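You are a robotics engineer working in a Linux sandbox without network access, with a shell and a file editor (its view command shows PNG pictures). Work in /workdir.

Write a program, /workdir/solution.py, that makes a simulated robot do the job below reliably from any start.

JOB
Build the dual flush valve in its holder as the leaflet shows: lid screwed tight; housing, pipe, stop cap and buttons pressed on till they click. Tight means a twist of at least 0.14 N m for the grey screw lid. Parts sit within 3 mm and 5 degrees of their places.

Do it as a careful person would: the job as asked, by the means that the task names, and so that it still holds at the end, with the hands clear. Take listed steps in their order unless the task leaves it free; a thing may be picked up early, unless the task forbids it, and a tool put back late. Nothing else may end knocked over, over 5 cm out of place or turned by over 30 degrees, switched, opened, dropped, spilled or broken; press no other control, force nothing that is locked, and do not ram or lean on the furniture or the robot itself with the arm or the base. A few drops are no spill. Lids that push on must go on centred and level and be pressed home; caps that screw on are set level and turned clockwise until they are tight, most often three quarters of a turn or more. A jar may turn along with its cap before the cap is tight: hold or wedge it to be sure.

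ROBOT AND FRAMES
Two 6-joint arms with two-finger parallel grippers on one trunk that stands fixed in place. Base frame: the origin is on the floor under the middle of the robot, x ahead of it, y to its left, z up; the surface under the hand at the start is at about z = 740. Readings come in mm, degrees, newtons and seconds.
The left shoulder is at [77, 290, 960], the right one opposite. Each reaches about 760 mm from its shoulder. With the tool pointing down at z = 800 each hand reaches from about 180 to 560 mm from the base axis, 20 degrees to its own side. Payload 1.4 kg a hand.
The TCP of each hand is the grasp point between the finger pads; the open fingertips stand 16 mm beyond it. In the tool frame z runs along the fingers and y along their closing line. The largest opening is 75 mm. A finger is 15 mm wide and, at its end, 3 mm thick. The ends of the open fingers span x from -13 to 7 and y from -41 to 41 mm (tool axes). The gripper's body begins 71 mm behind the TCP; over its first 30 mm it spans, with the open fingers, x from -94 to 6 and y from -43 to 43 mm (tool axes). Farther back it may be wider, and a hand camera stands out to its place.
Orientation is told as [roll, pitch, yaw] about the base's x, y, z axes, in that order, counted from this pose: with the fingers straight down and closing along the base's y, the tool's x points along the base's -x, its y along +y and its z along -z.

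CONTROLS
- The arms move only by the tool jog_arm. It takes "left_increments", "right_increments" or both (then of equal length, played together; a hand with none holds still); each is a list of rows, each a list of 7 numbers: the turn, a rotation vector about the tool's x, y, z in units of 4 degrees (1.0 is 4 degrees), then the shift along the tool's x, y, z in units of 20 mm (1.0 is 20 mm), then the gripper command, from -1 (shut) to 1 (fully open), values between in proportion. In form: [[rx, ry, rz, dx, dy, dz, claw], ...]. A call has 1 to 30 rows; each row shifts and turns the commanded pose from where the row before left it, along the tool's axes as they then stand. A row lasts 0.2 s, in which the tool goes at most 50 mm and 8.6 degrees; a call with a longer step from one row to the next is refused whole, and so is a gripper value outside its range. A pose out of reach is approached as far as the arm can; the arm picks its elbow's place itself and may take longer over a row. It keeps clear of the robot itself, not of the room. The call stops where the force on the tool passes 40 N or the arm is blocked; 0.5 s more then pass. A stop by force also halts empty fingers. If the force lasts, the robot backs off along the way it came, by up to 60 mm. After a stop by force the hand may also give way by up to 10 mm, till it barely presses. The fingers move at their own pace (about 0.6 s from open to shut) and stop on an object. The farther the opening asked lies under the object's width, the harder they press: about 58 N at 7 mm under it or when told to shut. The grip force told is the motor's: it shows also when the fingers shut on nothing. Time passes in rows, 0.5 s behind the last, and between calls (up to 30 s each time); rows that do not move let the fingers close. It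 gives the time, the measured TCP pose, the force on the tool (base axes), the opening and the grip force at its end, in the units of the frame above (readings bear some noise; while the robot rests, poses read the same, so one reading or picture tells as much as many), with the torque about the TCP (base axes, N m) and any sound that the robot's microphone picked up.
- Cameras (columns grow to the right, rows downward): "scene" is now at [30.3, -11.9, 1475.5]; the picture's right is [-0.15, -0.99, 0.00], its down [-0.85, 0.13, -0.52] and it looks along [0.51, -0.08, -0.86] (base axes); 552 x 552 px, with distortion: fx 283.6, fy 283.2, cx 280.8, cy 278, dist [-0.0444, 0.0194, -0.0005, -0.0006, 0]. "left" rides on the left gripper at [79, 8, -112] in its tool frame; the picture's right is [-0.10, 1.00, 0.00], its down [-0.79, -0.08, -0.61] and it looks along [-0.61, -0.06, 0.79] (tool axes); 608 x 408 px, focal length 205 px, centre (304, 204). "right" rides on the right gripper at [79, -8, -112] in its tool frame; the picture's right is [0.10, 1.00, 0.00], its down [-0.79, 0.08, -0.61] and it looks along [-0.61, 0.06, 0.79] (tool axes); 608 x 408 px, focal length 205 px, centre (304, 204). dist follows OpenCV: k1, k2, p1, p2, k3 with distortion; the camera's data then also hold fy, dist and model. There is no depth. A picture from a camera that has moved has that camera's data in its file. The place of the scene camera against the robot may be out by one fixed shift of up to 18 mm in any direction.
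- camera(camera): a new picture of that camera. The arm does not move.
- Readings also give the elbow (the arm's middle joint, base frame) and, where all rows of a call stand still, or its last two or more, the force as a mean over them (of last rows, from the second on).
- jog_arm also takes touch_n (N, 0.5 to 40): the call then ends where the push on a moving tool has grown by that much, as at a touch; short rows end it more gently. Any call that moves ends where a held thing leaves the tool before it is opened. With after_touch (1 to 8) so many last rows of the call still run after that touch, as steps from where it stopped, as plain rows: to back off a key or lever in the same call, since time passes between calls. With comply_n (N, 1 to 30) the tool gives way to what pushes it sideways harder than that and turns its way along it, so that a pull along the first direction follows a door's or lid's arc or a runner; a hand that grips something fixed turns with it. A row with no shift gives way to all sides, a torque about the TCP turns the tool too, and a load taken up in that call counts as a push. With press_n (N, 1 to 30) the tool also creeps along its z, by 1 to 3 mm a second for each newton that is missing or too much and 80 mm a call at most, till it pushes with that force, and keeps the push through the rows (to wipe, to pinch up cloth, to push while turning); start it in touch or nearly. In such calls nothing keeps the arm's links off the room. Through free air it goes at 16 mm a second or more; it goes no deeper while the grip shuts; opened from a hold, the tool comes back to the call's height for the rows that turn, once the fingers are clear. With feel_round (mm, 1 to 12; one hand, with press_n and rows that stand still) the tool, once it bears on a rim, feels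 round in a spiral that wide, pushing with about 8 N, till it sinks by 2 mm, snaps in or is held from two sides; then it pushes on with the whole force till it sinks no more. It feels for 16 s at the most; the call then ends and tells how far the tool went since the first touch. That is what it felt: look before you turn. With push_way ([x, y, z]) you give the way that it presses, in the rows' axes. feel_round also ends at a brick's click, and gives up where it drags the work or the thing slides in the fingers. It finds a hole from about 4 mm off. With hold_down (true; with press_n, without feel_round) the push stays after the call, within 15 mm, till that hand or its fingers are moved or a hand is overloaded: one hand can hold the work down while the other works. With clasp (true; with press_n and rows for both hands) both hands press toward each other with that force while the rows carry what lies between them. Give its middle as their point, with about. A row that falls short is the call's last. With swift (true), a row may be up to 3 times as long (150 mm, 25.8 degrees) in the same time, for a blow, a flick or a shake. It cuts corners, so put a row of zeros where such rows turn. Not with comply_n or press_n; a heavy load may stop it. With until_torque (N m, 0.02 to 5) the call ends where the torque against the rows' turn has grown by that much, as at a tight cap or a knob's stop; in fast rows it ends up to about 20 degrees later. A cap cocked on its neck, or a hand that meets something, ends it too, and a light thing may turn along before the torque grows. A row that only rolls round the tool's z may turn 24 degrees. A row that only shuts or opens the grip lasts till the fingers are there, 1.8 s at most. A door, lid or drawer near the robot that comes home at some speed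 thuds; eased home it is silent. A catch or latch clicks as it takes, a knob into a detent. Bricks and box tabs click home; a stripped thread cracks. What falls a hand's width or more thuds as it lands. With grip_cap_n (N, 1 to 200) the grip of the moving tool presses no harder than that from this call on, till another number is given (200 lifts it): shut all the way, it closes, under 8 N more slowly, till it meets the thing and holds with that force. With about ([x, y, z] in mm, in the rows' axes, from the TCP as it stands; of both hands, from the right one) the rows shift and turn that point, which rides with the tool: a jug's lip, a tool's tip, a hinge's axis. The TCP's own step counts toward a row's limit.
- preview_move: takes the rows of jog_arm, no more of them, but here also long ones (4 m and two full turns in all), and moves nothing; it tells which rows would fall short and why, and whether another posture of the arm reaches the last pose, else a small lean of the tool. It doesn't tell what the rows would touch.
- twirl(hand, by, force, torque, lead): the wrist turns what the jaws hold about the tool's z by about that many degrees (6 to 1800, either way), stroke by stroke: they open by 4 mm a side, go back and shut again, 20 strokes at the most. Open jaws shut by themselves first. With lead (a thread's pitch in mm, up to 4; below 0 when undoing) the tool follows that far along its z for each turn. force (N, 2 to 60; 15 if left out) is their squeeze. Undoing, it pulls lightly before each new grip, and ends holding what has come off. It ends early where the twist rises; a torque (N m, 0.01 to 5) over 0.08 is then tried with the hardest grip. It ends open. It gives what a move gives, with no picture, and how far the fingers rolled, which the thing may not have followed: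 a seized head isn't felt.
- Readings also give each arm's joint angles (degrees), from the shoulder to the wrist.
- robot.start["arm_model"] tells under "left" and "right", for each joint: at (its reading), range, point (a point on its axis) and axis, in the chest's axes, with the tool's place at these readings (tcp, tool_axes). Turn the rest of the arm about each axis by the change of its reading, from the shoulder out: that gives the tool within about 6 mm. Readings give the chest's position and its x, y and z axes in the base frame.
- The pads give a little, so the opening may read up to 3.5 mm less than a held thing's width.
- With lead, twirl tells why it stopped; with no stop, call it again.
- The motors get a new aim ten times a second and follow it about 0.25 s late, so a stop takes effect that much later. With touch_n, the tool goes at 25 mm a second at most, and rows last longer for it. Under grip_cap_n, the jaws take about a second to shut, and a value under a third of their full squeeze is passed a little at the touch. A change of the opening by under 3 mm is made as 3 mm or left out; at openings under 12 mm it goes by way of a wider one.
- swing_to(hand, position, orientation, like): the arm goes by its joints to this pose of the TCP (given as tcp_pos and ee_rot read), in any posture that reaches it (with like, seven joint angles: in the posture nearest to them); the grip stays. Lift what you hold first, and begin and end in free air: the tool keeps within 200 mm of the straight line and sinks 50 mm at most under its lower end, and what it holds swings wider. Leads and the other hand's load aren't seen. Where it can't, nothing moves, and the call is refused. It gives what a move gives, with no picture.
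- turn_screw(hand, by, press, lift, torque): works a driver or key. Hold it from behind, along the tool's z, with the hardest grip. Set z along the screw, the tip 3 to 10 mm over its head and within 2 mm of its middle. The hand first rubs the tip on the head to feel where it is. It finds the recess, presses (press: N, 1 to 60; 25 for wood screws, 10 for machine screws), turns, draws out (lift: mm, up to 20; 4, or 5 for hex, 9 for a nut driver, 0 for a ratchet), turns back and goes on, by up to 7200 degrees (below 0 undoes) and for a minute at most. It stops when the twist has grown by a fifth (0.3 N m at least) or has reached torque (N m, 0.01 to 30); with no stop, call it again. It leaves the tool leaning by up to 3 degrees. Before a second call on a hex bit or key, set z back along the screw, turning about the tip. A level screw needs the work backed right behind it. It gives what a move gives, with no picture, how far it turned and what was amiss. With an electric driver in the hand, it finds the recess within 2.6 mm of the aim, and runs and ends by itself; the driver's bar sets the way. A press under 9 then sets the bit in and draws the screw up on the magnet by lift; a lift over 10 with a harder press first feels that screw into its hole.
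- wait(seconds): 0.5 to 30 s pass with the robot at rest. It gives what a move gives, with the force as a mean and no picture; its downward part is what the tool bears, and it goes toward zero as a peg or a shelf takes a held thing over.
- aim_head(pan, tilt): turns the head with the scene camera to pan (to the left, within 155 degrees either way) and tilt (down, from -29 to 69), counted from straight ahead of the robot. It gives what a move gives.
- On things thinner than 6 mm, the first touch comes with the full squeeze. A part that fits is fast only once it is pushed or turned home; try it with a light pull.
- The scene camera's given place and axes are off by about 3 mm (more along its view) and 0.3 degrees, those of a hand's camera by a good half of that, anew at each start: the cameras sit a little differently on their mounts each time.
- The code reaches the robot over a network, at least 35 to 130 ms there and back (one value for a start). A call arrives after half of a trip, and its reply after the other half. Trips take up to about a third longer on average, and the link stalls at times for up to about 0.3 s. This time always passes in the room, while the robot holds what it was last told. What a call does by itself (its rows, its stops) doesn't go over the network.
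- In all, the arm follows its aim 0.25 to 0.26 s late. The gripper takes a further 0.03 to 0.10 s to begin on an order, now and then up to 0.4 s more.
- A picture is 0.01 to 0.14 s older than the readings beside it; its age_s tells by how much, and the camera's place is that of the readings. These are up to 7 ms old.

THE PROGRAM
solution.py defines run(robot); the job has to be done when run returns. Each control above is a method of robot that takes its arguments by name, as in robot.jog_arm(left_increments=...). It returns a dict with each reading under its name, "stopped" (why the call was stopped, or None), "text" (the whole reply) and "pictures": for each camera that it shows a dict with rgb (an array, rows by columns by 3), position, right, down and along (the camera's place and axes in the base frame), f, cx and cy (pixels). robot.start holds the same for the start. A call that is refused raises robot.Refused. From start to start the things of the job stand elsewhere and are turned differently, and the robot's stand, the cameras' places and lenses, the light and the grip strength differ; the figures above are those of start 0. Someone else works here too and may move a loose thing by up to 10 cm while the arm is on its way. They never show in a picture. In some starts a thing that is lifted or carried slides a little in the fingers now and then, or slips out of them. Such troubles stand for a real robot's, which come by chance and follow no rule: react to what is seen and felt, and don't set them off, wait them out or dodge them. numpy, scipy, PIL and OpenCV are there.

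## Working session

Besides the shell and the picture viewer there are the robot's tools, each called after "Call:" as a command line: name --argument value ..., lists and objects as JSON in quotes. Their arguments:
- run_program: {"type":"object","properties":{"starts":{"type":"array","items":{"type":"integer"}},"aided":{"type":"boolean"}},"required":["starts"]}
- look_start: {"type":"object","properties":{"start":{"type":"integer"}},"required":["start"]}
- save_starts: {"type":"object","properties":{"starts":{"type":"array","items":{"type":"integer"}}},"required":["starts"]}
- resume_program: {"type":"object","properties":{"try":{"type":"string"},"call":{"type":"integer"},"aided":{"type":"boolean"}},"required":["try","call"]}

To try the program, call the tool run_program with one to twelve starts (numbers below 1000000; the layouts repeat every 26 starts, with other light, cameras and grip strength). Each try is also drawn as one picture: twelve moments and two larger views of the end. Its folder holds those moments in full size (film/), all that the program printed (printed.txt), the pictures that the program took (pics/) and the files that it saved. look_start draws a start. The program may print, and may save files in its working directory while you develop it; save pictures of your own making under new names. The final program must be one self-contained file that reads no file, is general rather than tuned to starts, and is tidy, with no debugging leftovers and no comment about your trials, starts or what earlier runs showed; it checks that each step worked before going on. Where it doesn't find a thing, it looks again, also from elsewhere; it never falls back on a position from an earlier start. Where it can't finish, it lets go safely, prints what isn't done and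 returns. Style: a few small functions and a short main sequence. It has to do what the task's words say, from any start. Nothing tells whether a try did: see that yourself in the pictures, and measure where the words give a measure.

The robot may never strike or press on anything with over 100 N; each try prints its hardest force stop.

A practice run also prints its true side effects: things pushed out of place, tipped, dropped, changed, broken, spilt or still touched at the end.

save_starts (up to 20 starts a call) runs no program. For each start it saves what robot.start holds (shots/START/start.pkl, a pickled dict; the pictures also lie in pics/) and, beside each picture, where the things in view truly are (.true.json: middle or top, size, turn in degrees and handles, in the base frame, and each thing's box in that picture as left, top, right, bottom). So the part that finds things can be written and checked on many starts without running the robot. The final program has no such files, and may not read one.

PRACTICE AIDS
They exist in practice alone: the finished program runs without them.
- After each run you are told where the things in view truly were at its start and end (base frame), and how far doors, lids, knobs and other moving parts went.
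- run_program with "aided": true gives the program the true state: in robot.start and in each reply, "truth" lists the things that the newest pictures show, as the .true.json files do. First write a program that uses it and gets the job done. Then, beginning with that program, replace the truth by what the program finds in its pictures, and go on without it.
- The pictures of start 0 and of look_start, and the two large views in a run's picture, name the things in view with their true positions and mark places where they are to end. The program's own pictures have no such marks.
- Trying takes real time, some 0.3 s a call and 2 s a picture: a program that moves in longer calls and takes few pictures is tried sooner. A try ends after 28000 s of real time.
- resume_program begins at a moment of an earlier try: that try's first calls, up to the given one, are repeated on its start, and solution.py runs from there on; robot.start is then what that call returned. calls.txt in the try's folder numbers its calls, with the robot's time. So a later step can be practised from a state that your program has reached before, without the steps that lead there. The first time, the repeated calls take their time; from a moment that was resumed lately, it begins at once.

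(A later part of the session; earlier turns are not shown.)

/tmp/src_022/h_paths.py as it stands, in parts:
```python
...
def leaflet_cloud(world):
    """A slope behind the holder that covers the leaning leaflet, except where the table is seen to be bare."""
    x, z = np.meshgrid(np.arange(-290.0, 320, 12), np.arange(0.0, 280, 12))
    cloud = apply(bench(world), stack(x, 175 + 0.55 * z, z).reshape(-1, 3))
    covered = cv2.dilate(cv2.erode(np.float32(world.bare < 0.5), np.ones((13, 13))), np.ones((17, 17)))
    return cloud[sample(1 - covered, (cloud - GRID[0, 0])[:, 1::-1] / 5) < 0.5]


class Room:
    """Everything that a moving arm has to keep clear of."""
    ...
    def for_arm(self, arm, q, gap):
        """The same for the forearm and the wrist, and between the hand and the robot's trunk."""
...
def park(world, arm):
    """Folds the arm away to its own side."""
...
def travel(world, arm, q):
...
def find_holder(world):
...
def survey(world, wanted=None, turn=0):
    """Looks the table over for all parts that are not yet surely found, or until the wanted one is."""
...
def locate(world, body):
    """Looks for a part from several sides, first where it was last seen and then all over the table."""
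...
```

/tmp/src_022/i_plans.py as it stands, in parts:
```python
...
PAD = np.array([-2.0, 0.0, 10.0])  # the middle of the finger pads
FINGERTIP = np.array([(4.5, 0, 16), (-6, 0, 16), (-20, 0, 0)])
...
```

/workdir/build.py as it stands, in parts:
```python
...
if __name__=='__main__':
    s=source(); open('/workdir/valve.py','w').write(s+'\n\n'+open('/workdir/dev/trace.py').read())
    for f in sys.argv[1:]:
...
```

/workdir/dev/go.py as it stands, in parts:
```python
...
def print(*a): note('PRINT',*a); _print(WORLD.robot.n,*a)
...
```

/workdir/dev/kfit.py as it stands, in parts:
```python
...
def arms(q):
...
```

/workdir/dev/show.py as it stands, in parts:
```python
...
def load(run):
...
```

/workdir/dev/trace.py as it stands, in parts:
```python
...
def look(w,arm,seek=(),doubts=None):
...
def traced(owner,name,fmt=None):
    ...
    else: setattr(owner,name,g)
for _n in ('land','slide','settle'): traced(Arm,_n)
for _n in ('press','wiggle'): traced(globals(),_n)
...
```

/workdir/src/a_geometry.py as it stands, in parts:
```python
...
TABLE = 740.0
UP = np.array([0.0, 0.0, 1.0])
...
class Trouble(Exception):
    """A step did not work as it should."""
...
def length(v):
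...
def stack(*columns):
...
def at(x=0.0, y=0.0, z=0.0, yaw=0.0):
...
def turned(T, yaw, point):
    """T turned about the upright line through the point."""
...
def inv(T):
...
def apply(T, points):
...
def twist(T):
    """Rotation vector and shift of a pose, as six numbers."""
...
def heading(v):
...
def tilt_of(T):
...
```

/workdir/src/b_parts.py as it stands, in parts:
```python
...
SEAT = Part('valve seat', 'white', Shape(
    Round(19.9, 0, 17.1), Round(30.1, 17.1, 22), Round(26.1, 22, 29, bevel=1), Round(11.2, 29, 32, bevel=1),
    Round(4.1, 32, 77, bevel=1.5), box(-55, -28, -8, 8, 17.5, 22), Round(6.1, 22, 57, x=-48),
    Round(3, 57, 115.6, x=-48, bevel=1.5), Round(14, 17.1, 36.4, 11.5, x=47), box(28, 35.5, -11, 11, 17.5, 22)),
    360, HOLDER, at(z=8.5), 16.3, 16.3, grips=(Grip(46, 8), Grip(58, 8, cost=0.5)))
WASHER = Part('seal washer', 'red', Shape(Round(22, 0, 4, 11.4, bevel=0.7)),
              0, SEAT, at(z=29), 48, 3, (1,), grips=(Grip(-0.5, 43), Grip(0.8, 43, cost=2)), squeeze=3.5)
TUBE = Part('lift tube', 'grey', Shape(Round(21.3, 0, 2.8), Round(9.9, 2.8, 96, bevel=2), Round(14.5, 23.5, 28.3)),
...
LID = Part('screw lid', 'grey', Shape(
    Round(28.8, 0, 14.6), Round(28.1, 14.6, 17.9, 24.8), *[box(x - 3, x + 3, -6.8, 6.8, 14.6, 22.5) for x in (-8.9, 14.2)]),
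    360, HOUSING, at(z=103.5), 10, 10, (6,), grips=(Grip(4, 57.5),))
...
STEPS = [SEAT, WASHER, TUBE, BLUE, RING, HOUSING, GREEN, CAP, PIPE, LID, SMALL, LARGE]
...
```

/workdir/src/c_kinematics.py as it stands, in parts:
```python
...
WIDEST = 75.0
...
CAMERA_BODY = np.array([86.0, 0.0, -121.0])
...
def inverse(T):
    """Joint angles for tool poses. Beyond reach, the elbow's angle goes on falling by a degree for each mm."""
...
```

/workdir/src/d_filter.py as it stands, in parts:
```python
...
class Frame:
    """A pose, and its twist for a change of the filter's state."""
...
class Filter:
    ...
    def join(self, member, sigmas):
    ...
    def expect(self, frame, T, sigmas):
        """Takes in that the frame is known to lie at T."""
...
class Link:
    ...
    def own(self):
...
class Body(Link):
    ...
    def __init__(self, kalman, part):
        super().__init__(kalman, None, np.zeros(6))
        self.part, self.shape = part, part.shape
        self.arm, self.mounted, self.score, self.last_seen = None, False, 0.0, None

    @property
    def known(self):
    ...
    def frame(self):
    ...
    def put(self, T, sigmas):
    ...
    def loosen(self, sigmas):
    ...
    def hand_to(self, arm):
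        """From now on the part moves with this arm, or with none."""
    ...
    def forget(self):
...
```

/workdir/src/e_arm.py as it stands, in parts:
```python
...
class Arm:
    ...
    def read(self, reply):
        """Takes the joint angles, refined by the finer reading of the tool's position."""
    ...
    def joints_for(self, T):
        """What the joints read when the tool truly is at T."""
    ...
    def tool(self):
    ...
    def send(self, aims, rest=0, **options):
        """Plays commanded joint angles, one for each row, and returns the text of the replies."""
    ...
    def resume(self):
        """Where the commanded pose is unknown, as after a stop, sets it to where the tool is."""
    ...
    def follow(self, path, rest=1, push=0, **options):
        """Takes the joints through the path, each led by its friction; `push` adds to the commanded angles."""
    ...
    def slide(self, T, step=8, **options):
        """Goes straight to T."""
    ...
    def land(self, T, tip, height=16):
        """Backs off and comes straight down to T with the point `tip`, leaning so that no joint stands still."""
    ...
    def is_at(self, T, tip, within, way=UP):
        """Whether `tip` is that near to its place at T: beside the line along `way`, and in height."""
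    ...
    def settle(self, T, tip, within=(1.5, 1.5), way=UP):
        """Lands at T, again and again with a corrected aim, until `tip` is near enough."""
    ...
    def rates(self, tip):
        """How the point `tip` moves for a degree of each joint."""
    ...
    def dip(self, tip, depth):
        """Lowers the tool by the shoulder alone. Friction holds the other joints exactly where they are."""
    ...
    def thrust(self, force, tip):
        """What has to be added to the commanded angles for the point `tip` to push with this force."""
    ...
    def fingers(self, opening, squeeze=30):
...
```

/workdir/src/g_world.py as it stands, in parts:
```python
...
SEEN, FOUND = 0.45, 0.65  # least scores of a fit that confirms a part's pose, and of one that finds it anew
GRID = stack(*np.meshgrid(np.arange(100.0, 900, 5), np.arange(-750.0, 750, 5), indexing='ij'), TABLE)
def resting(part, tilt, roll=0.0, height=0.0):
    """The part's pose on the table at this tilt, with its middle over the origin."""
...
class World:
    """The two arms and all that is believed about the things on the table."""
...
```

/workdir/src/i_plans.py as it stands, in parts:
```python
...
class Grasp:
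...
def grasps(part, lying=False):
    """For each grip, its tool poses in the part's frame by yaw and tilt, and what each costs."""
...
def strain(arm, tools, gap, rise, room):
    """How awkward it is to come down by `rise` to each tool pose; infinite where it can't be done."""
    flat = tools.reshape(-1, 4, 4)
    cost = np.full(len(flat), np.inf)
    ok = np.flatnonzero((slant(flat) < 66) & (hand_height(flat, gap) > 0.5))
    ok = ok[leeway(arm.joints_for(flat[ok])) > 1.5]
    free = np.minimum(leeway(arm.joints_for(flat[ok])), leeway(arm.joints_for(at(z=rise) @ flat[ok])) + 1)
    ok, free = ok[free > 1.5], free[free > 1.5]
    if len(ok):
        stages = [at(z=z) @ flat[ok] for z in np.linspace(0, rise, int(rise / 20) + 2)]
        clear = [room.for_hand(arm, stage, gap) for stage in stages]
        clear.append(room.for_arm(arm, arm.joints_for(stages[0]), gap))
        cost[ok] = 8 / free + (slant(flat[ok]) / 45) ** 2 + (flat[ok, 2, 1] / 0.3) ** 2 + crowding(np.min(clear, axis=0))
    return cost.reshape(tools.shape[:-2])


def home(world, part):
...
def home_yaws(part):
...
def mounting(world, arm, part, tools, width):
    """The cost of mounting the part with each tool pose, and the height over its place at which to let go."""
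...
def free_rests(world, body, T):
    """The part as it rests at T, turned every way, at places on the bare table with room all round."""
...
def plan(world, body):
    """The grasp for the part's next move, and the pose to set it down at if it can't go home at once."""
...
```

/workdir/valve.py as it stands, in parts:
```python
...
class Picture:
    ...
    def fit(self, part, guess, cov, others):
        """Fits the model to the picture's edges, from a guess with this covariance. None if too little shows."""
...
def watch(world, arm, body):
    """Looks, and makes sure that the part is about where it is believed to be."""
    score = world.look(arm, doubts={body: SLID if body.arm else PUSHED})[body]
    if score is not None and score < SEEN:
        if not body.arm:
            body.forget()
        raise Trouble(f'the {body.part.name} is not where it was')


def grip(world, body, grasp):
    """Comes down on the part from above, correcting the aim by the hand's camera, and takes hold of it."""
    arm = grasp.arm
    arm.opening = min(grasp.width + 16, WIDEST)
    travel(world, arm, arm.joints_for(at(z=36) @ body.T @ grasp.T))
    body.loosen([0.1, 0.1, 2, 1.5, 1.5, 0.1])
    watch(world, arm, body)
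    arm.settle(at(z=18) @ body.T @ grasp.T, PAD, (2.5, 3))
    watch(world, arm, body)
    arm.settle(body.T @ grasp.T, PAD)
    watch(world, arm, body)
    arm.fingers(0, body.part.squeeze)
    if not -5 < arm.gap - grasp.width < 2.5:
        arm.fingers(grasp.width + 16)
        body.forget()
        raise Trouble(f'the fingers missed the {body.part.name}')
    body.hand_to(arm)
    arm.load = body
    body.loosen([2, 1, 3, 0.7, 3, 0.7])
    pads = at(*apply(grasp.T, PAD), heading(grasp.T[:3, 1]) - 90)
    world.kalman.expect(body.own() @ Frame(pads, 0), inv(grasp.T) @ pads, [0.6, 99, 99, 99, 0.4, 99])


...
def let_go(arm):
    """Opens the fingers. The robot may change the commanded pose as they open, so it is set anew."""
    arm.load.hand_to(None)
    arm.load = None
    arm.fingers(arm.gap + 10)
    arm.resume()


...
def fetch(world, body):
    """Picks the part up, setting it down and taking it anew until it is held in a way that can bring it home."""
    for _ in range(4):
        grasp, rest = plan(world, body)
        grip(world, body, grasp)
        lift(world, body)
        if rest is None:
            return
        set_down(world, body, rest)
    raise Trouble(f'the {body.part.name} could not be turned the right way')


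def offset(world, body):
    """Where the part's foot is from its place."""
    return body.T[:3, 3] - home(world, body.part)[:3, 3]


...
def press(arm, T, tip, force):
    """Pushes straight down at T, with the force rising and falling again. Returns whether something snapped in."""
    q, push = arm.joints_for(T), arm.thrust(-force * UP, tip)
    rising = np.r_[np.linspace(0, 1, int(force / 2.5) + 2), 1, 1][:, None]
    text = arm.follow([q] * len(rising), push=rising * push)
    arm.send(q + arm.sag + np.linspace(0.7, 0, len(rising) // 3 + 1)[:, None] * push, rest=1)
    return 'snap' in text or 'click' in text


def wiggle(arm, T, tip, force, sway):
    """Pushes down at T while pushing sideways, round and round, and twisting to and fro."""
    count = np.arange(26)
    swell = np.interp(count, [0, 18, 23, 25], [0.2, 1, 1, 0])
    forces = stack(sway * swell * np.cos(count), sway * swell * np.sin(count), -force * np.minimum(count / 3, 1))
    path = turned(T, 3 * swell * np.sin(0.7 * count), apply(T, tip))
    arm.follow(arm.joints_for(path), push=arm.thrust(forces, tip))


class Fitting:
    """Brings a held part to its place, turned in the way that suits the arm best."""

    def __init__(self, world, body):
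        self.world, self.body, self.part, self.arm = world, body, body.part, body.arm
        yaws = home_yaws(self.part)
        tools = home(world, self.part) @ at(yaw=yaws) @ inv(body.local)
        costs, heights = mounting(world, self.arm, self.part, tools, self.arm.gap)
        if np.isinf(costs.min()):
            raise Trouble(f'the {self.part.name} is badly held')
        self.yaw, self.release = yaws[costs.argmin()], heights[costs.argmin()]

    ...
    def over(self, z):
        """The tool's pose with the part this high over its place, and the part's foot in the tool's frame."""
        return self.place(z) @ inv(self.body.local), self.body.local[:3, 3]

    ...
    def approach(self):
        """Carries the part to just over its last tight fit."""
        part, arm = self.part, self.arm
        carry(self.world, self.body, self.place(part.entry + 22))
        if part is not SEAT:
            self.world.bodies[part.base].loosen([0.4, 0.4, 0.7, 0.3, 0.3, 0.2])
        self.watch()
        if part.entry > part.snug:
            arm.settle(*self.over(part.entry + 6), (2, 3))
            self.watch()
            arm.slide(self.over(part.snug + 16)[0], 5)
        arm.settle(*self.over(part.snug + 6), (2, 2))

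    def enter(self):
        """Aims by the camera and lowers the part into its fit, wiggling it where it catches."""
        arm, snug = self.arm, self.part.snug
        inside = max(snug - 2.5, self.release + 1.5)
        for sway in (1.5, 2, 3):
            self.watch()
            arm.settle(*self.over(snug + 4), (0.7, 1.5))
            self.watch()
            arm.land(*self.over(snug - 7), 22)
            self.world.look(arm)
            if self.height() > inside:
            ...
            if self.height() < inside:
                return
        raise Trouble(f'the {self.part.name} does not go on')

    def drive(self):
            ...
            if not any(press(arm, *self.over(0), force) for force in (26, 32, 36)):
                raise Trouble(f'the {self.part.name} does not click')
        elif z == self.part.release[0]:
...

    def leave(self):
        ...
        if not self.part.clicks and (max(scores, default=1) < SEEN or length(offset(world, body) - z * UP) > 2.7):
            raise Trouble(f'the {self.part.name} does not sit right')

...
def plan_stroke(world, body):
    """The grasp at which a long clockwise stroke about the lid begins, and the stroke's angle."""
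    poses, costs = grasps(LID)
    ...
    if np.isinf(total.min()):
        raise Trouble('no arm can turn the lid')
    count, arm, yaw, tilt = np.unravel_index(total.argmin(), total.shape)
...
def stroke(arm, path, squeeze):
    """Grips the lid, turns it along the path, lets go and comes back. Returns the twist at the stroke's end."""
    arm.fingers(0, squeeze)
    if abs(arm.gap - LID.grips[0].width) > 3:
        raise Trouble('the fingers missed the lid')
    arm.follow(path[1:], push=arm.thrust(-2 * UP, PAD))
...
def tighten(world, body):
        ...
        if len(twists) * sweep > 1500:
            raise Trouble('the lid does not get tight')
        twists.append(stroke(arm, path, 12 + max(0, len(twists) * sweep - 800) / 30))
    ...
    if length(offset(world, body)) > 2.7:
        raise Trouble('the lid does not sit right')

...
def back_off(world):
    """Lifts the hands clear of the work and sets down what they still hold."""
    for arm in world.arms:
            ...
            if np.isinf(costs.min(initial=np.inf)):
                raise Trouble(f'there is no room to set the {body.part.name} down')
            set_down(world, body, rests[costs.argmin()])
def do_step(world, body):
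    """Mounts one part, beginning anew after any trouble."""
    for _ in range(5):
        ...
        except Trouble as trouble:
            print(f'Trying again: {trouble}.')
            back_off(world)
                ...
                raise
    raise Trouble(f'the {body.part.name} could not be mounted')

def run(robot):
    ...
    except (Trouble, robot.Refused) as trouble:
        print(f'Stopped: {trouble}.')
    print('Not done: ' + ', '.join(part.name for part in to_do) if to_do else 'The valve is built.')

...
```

View /workdir/v/a.png

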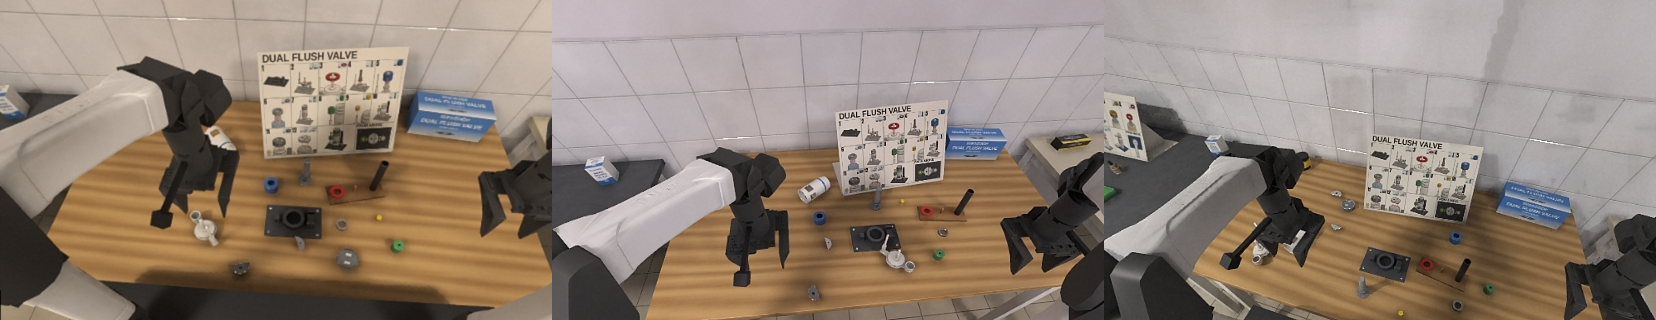

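```bash
cd /workdir && python - <<'EOF'
def sub(f,a,b,n=1):
    s=open('src/'+f).read(); assert s.count(a)>=1,(f,a); assert n!=1 or s.count(a)==1,(f,a,s.count(a)); open('src/'+f,'w').write(s.replace(a,b))
sub('h_paths.py','''    covered = cv2.dilate(cv2.erode(np.float32(world.bare < 0.5), np.ones((13, 13))), np.ones((17, 17)))
''','''    unknown = np.all([world.bare < 0.5] + [length(GRID - body.centre) > body.shape.reach + 25
                                           for body in world.known()], axis=0)
    covered = cv2.dilate(cv2.erode(np.float32(unknown), np.ones((13, 13))), np.ones((17, 17)))
''')
sub('b_parts.py',"48, 3, (1,), grips","48, 3, (4,), grips")
sub('i_plans.py',"""        clear.append(room.for_arm(arm, arm.joints_for(stages[0]), gap))
""","""        clear += [room.for_arm(arm, arm.joints_for(stages[0]), gap), apply(flat[ok], CAMERA_BODY)[:, 2] - TABLE - 20]
""")
EOF
cat > src/j_handling.py <<'EOF'
# ---------------------------------------------------------------- picking up and setting down

# How far a part may have moved unseen: degrees about x, y, z, then mm along them.
PUSHED = [0.1, 0.1, 8, 7, 7, 0.1]  # on the table
SLID = [1, 8, 1, 1, 0.2, 6]        # in the fingers
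STUCK = [3, 3, 2, 1, 1, 14]        # on its way home


def watch(world, arm, body):
    """Looks, and makes sure that the part is about where it is believed to be."""
    score = world.look(arm, doubts={body: SLID if body.arm else PUSHED})[body]
    if score is not None and score < SEEN:
        if not body.arm:
            body.forget()
        raise Trouble(f'the {body.part.name} is not where it was')


def offset(world, body):
    """Where the part's foot is from its place."""
    return body.T[:3, 3] - home(world, body.part)[:3, 3]


def headroom(world, body):
    """How far the part has to be lifted to come free."""
    aside, _, height = np.hypot(*offset(world, body)[:2]), *offset(world, body)[1:]
    return max(36, body.part.entry + 16 - height) if aside < 12 else 36


def grip(world, body, grasp):
    """Comes down on the part from above, correcting the aim by the hand's camera, and takes hold of it."""
    arm = grasp.arm
    arm.opening = min(grasp.width + 16, WIDEST)
    travel(world, arm, arm.joints_for(at(z=36) @ body.T @ grasp.T))
    body.loosen([0.1, 0.1, 2, 1.5, 1.5, 0.1])
    watch(world, arm, body)
    arm.settle(at(z=18) @ body.T @ grasp.T, PAD, (2.5, 3))
    watch(world, arm, body)
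    arm.settle(body.T @ grasp.T, PAD, (1.5, 1))
    watch(world, arm, body)
    arm.fingers(0, body.part.squeeze)
    if not (-12 if body.part is WASHER else -5) < arm.gap - grasp.width < 2.5:
        arm.fingers(grasp.width + 16)
        body.forget()
        raise Trouble(f'the fingers missed the {body.part.name}')
    body.hand_to(arm)
    arm.load = body
    body.loosen([2, 1, 3, 0.25, 3, 0.25])
    pads = at(*apply(grasp.T, PAD), heading(grasp.T[:3, 1]) - 90)
    world.kalman.expect(body.own() @ Frame(pads, 0), inv(grasp.T) @ pads, [0.6, 99, 99, 99, 0.4, 99])


def lift(world, body):
    body.arm.slide(at(z=headroom(world, body)) @ body.arm.tool, rest=2)
    body.loosen([0.7, 1, 0.7, 0.1, 0.1, 0.7])
    watch(world, body.arm, body)


def carry(world, body, T):
    travel(world, body.arm, body.arm.joints_for(T @ inv(body.local)))
    body.loosen([0.5, 1, 0.5, 0.1, 0.1, 1.2])


def let_go(arm, opening):
    """Opens the fingers. The robot may change the commanded pose as they open, so it is set anew."""
    arm.load.hand_to(None)
    arm.load = None
    arm.fingers(opening)
    arm.resume()


def set_down(world, body, rest):
    arm = body.arm
    carry(world, body, at(z=36) @ rest)
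    world.look(arm, doubts={body: SLID})
    tip = apply(body.local, body.shape.middle)
    arm.settle(at(z=6) @ rest @ inv(body.local), tip, (3, 2))
    arm.land(at(z=-2.5) @ rest @ inv(body.local), tip)
    let_go(arm, arm.gap + 14)
    body.put(at(*(body.centre - apply(rest, body.shape.middle))[:2]) @ rest, [0.3, 0.3, 3, 2, 2, 0.4])
    arm.slide(at(z=36) @ arm.tool, rest=2)


def fetch(world, body):
    """Picks the part up, setting it down and taking it anew until it is held in a way that can bring it home."""
    for _ in range(5):
        grasp, rest = plan(world, body)
        grip(world, body, grasp)
        lift(world, body)
        if rest is None:
            return
        set_down(world, body, rest)
    raise Trouble(f'the {body.part.name} could not be turned the right way')


# ---------------------------------------------------------------- fitting a part

HOVER = 2.5
SEARCH = [(0, 0), (0, 0), (0.8, 0), (-0.8, 0), (0, 0.7), (0, -0.7), (1.6, 0), (-1.6, 0)]  # aims across the fingers


def press(arm, T, tip, force):
    """Pushes straight down at T, with the force rising and falling again. Returns whether something snapped in."""
    q, push = arm.joints_for(T), arm.thrust(-force * UP, tip)
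    rising = np.r_[np.linspace(0, 1, int(force / 2.5) + 2), 1, 1][:, None]
    falling = np.linspace(0.7, 0, len(rising) // 3 + 1)[:, None]
    text = arm.follow([q] * len(rising), push=rising * push)
    arm.send(q + arm.sag + falling * (arm.aim - q - arm.sag), rest=1)
    return 'snap' in text or 'click' in text


def wiggle(arm, T, tip, force, sway):
    """Pushes down at T while pushing sideways, round and round, and twisting to and fro."""
    count = np.arange(26)
    swell = np.interp(count, [0, 18, 23, 25], [0.2, 1, 1, 0])
    forces = stack(sway * swell * np.cos(count), sway * swell * np.sin(count), -force * np.minimum(count / 3, 1))
    path = turned(T, 3 * swell * np.sin(0.7 * count), apply(T, tip))
    arm.follow(arm.joints_for(path), push=arm.thrust(forces, tip))


class Fitting:
    """Brings a held part to its place, turned in the way that suits the arm best."""

    def __init__(self, world, body):
        self.world, self.body, self.part, self.arm = world, body, body.part, body.arm
        self.base = world.bodies[self.part.base]
        yaws = home_yaws(self.part)
        tools = home(world, self.part) @ at(yaw=yaws) @ inv(body.local)
        costs, heights = mounting(world, self.arm, self.part, tools, self.arm.gap)
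        if np.isinf(costs.min()):
            raise Trouble(f'the {self.part.name} is badly held')
        self.yaw, self.release = yaws[costs.argmin()], heights[costs.argmin()]

    def place(self, z):
        return at(z=z) @ home(self.world, self.part) @ at(yaw=self.yaw)

    def over(self, z, aside=np.zeros(3)):
        """The tool's pose with the part this high over its place, and the part's foot in the tool's frame."""
        return at(*aside) @ self.place(z) @ inv(self.body.local), self.body.local[:3, 3]

    def watch(self):
        watch(self.world, self.arm, self.body)

    def tie(self, z, sigmas):
        """Takes in that the part is known to be this high over its place."""
        place = at(z=z) @ self.part.place @ at(yaw=self.yaw)
        self.world.kalman.expect(self.base.frame().inverse() @ self.body.frame(), place, sigmas)

    def approach(self):
        """Carries the part to just over its last tight fit."""
        part, arm = self.part, self.arm
        carry(self.world, self.body, self.place(part.entry + 22))
        if part is not SEAT:
            self.base.loosen([0.3, 0.3, 3 if part.base is LID else 0.7, 0.2, 0.2, 0.1])
        self.watch()
        if part.entry > part.snug:
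            arm.settle(*self.over(part.entry + 6), (2, 3))
            self.watch()
            arm.slide(self.over(part.snug + 16)[0], 5)
        arm.settle(*self.over(part.snug + 7), (2, 2))
        self.watch()

    def hover(self, aside):
        """Comes to rest just over the fit, at a spot from which the shoulder alone lowers the part into it."""
        way = self.arm.rates(self.body.local[:3, 3])[:, 1]
        way = way / way[2]
        for slack in (0.4, 0.5, 0.6):
            self.arm.settle(*self.over(self.part.snug, aside + HOVER * way), (0.3, 1.2), way)
            self.watch()
            if self.arm.is_at(*self.over(self.part.snug, aside + HOVER * way), (slack, 2), way):
                break

    def has_entered(self):
        """Looks whether the part is in its fit. If it rests on the rim instead, that tells its height."""
        self.world.look(self.arm, doubts={self.body: SLID})
        x, y, z = offset(self.world, self.body)
        if z < max(self.part.snug - 3.3, self.release + 1.9):
            return np.hypot(x, y) < 4
        if z < self.part.snug + 3:
            self.tie(self.part.snug, [99] * 5 + [0.6])
        return False

    def enter(self):
        """Aims by the camera and lowers the part into its fit; where it catches, tries spots round about."""
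        arm, snug = self.arm, self.part.snug
        for attempt, (x, y) in enumerate(SEARCH):
            self.hover(arm.pads[:3, :2] @ (x, y))
            arm.dip(self.body.local[:3, 3], offset(self.world, self.body)[2] - snug + 6.5)
            if self.has_entered():
                return
            if attempt % 2:
                wiggle(arm, *self.over(snug - 2), 2, 1.5)
                if self.has_entered():
                    return
        raise Trouble(f'the {self.part.name} does not go on')

    def drive(self):
        """Slides the part on as far as the fingers can go with it, presses it home and lets go."""
        arm, z = self.arm, self.release
        arm.slide(self.over(z - 1)[0], 4)
        if offset(self.world, self.body)[2] > z + 2.5:
            wiggle(arm, *self.over(z), 3, 2)
        if self.part.clicks:
            if not any(press(arm, *self.over(0), force) for force in (26, 32, 36)):
                raise Trouble(f'the {self.part.name} does not click')
        elif z == self.part.release[0]:
            press(arm, *self.over(z), 5)
        let_go(arm, arm.gap + 10)

    def sits(self, z):
        return length(offset(self.world, self.body) - z * UP) < 2.7

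    def leave(self):
        """Backs off and makes sure that the part sits where it should."""
        world, body, arm, z = self.world, self.body, self.arm, self.release * (self.part is LID)
        body.put(self.place(z), [2.5, 2.5, 2, 0.7, 0.7, 2])
        near = world.look(arm, doubts={body: STUCK})[body]
        arm.slide(at(z=self.part.entry + 22 - self.release) @ arm.tool, rest=2)
        far = world.look(arm, doubts={body: STUCK})[body]
        seen = max((score for score in (near, far) if score is not None), default=1) > SEEN
        if not (self.part.clicks or seen and self.sits(z)):
            if not seen:
                body.forget()
            raise Trouble(f'the {self.part.name} does not sit right')
        self.tie(z, [0.4, 0.4, 99, 0.4, 0.4, 0.3])
        body.mounted = True


class WasherFitting(Fitting):
    """The washer is not round in the grip. Laid off centre on its boss it tips, and then a finger pushes it on."""

    def enter(self):
        self.arm.settle(*self.over(self.release, 3 * self.arm.pads[:3, 1]), (0.7, 0.8))

    def drive(self):
        arm = self.arm
        T, tip = self.over(0, -1.5 * arm.pads[:3, 1])
        T = at(z=self.place(1.6)[2, 3] - apply(T, FINGERTIP)[:, 2].min()) @ T
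        let_go(arm, 62)
        arm.settle(T, tip, (0.7, 0.5))
        arm.fingers(43, 2)
        arm.fingers(56)
        arm.resume()

    def sits(self, z):
        return super().sits(z) and tilt_of(inv(self.base.T) @ self.body.T) < 3
EOF
cat > src/k_job.py <<'EOF'
# ---------------------------------------------------------------- the lid

TIGHT = 0.17   # N m beyond the twist of the freely turning lid
THREAD = 720   # degrees that the lid takes to run down
STROKE_GAP = 70


def plan_stroke(world, body):
    """The grasp at which a long clockwise stroke about the lid begins, and the stroke's angle."""
    poses, costs = grasps(LID)
    room, axis = Room(world, body), at(*body.T[:3, 3])
    costs = np.array([strain(arm, axis @ poses[0], STROKE_GAP, 30, room) for arm in world.arms]) + costs
    worst = np.maximum.accumulate([np.roll(costs, count, axis=1) for count in range(8)])
    total = worst[1:] + (20 / np.arange(1, 8)).reshape(-1, 1, 1, 1)
    if np.isinf(total.min()):
        raise Trouble('no arm can turn the lid')
    count, arm, yaw, tilt = np.unravel_index(total.argmin(), total.shape)
    return Grasp(world.arms[arm], poses[0, yaw, tilt], LID.grips[0].width), 15 * (count + 1)


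def stroke(arm, path, squeeze):
    """Grips the lid, turns it along the path, lets go and comes back. Returns the twist at the stroke's end."""
    arm.fingers(0, squeeze)
    if abs(arm.gap - LID.grips[0].width) > 3:
        raise Trouble('the fingers missed the lid')
    arm.follow(path[1:], push=arm.thrust(-2 * UP, PAD))
    torque = arm.torque
    arm.fingers(STROKE_GAP)
    arm.resume()
    arm.follow(path[-2::-1])
    return torque


def tighten(world, body):
    """Screws the lid on until two strokes meet a raised twist. The grip is light: the pads slide, no thread strips."""
    grasp, sweep = plan_stroke(world, body)
    arm = grasp.arm
    arm.opening = STROKE_GAP
    travel(world, arm, arm.joints_for(at(z=30) @ at(*body.T[:3, 3]) @ grasp.T))
    world.look(arm)
    start = at(*body.T[:3, 3]) @ grasp.T
    arm.settle(start, PAD)
    path = arm.joints_for(turned(start, np.arange(0, -sweep - 1, -7.5), body.T[:3, 3]))
    twists = [stroke(arm, path, 12) for _ in range(THREAD // sweep)]
    free = np.median(twists[:-1])
    while min(twists[-2:]) < free + TIGHT:
        if len(twists) * sweep > 2 * THREAD:
            raise Trouble('the lid does not get tight')
        twists.append(stroke(arm, path, 12 + max(0, len(twists) * sweep - THREAD - 60) / 25))
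    arm.slide(at(z=36) @ arm.tool, rest=2)
    body.put(home(world, LID), [0.5, 0.5, 4, 0.5, 0.5, 2])
    world.look(arm, doubts={body: [1, 1, 15, 1, 1, 4]})
    if length(offset(world, body)) > 2.7:
        raise Trouble('the lid does not sit right')


# ---------------------------------------------------------------- the job

def mount(world, body):
    if not body.known:
        locate(world, body)
    fetch(world, body)
    fitting = (WasherFitting if body.part is WASHER else Fitting)(world, body)
    fitting.approach()
    fitting.enter()
    fitting.drive()
    fitting.leave()


def back_off(world):
    """Lifts the hands clear of the work and sets down what they still hold."""
    for arm in world.arms:
        body = arm.load
        arm.fingers(*((0, body.part.squeeze) if body else (max(arm.opening, arm.gap + 10),)))
        if body and arm.gap < 4:
            arm.load = None
            body.forget()
        rise = headroom(world, body) if arm.load else 36
        if arm.tool[2, 3] < TABLE + 200:
            arm.slide(at(z=rise) @ arm.tool, rest=2)
        if arm.load:
            rests = free_rests(world, body, resting(body.part, 0))
            costs = strain(arm, at(z=2) @ rests @ inv(body.local), arm.gap + 14, 36, Room(world))
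            if np.isinf(costs.min(initial=np.inf)):
                raise Trouble(f'there is no room to set the {body.part.name} down')
            set_down(world, body, rests[costs.argmin()])


def do_step(world, body):
    """Mounts one part, beginning anew after any trouble."""
    for _ in range(6):
        try:
            if not body.mounted:
                mount(world, body)
            if body.part is LID:
                tighten(world, body)
            return
        except Trouble as trouble:
            print(f'Trying again: {trouble}.')
            back_off(world)
    raise Trouble(f'the {body.part.name} could not be mounted')


def run(robot):
    world, to_do = World(robot), list(STEPS)
    try:
        find_holder(world)
        survey(world)
        while to_do:
            do_step(world, world.bodies[to_do[0]])
            to_do.pop(0)
        for arm in world.arms:
            park(world, arm)
    except (Trouble, robot.Refused) as trouble:
        print(f'Stopped: {trouble}.')
    print('Not done: ' + ', '.join(part.name for part in to_do) if to_do else 'The valve is built.')
EOF
python - <<'EOF'
s=open('/workdir/src/j_handling.py').read()
s=s.replace("""    aside, _, height = np.hypot(*offset(world, body)[:2]), *offset(world, body)[1:]
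    return max(36, body.part.entry + 16 - height) if aside < 12 else 36
""","""    x, y, z = offset(world, body)
    return max(36, body.part.entry + 16 - z) if np.hypot(x, y) < 12 else 36
""")
open('/workdir/src/j_handling.py','w').write(s)
s=open('/workdir/dev/trace.py').read()
s=s.replace("for _n in ('land','slide','settle'): traced(Arm,_n)","for _n in ('land','slide','settle','dip'): traced(Arm,_n)")
open('/workdir/dev/trace.py','w').write(s)
EOF
python build.py; export OMP_NUM_THREADS=1 OPENBLAS_NUM_THREADS=1; time (python dev/plans.py 4 5 7 15 > /tmp/p1.txt & python dev/plans.py 8 23 17 > /tmp/p2.txt; wait); cat /tmp/p1.txt /tmp/p2.txt
```

```text
4 seat:l0 wash:r7 tube:r23 blue:l15 weig:r7^10 hous:l40/52 gree:r15^20 cap:r15 pipe:r7 lid:r7(l7,90) smal:r38 larg:r7 19
5 seat:l42>r7 wash:r7 tube:r7 blue:r7 weig:r30^10 hous:l15=>r52/38 gree:r51 cap:r15 pipe:r15 lid:r7(r7,90) smal:r15 larg:r15 22
7 seat:l0 wash:l23 tube:r23 blue:r15 weig:l7^10 hous:l45 gree:l38 cap:l0 pipe:r15 lid:l15(l7,90) smal:l15 larg:l7 15
15 seat:r7 wash:r0 tube:r0 blue:r15 weig:r0^10 hous:l45>r15 gree:r7 cap:r7 pipe:r7 lid:l42(r7,90) smal:r15 larg:r51>r7 19
8 seat:r0 wash:r7 tube:r30 blue:r30 weig:r0^10 hous:l58=>r52/38 gree:r0 cap:r23 pipe:r15 lid:l51(r7,75) smal:r7 larg:r0 24
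23 seat:l0 wash:l7 tube:l0 blue:r38 weig:l15^10 hous:l0=>l52/38 gree:l38 cap:l0 pipe:r30 lid:l48(l7,75) smal:l7 larg:l48 35
17 seat:r0 wash:r7 tube:l16=>r44/52 blue:r15 weig:r7^10 hous:r52/38 gree:r7 cap: pipe:r7 lid:l23(r7,90) smal:l23 larg:r0>r7 27
real	1m27.295s
user	2m40.040s
sys	0m2.706s
```

```bash
cd /workdir && python - <<'EOF'
def sub(f,a,b,n=1):
    s=open('src/'+f).read(); assert s.count(a)>=1,(f,a); assert n!=1 or s.count(a)==1,(f,a,s.count(a)); open('src/'+f,'w').write(s.replace(a,b))
sub('d_filter.py',"""        self.arm, self.mounted, self.score, self.last_seen = None, False, 0.0, None
""","""        self.arm, self.mounted, self.score = None, False, 0.0
        self.last_seen, self.last_rest = None, None
""")
sub('j_handling.py',"""    body.hand_to(arm)
    arm.load = body
""","""    body.last_rest = body.T if tilt_of(body.T) > 45 else resting(body.part, 0)
    body.hand_to(arm)
    arm.load = body
""")
sub('k_job.py',"free_rests(world, body, resting(body.part, 0))","free_rests(world, body, body.last_rest)")
sub('k_job.py',"free = np.median(twists[:-1])","free = min(np.median(twists[:-1]), 0.2)")
EOF
python build.py dev/trace.py dev/go.py; cat dev/go.py
```

```text
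_run,_World,_do,_find,_survey,_print=run,World,do_step,find_holder,survey,print
def print(*a): note('PRINT',*a); _print(WORLD.robot.n,*a)
def do_step(w,body):
    if 'STATE' in globals() and body.mounted: return
    keep(w,body.part.name); return _do(w,body)
def find_holder(w):
    if 'STATE' not in globals(): _find(w)
def survey(w,*a):
    if a or 'STATE' not in globals(): _survey(w,*a)
    if not a: note([(b.part.name[:9],round(float(b.score),2),*([np.round(b.centre-TRUTH[b.part]['centre']).tolist()] if b.known and b.part in TRUTH else [])) for b in w.bodies.values()])
def run(robot):
    global World
    w=begin(robot); t=time.time(); World=lambda r:w
    try: _run(robot)
    finally: finish(); _print(round(time.time()-t),'s',len(LOOKS),'pics',round(time.process_time()),'cpu')
```

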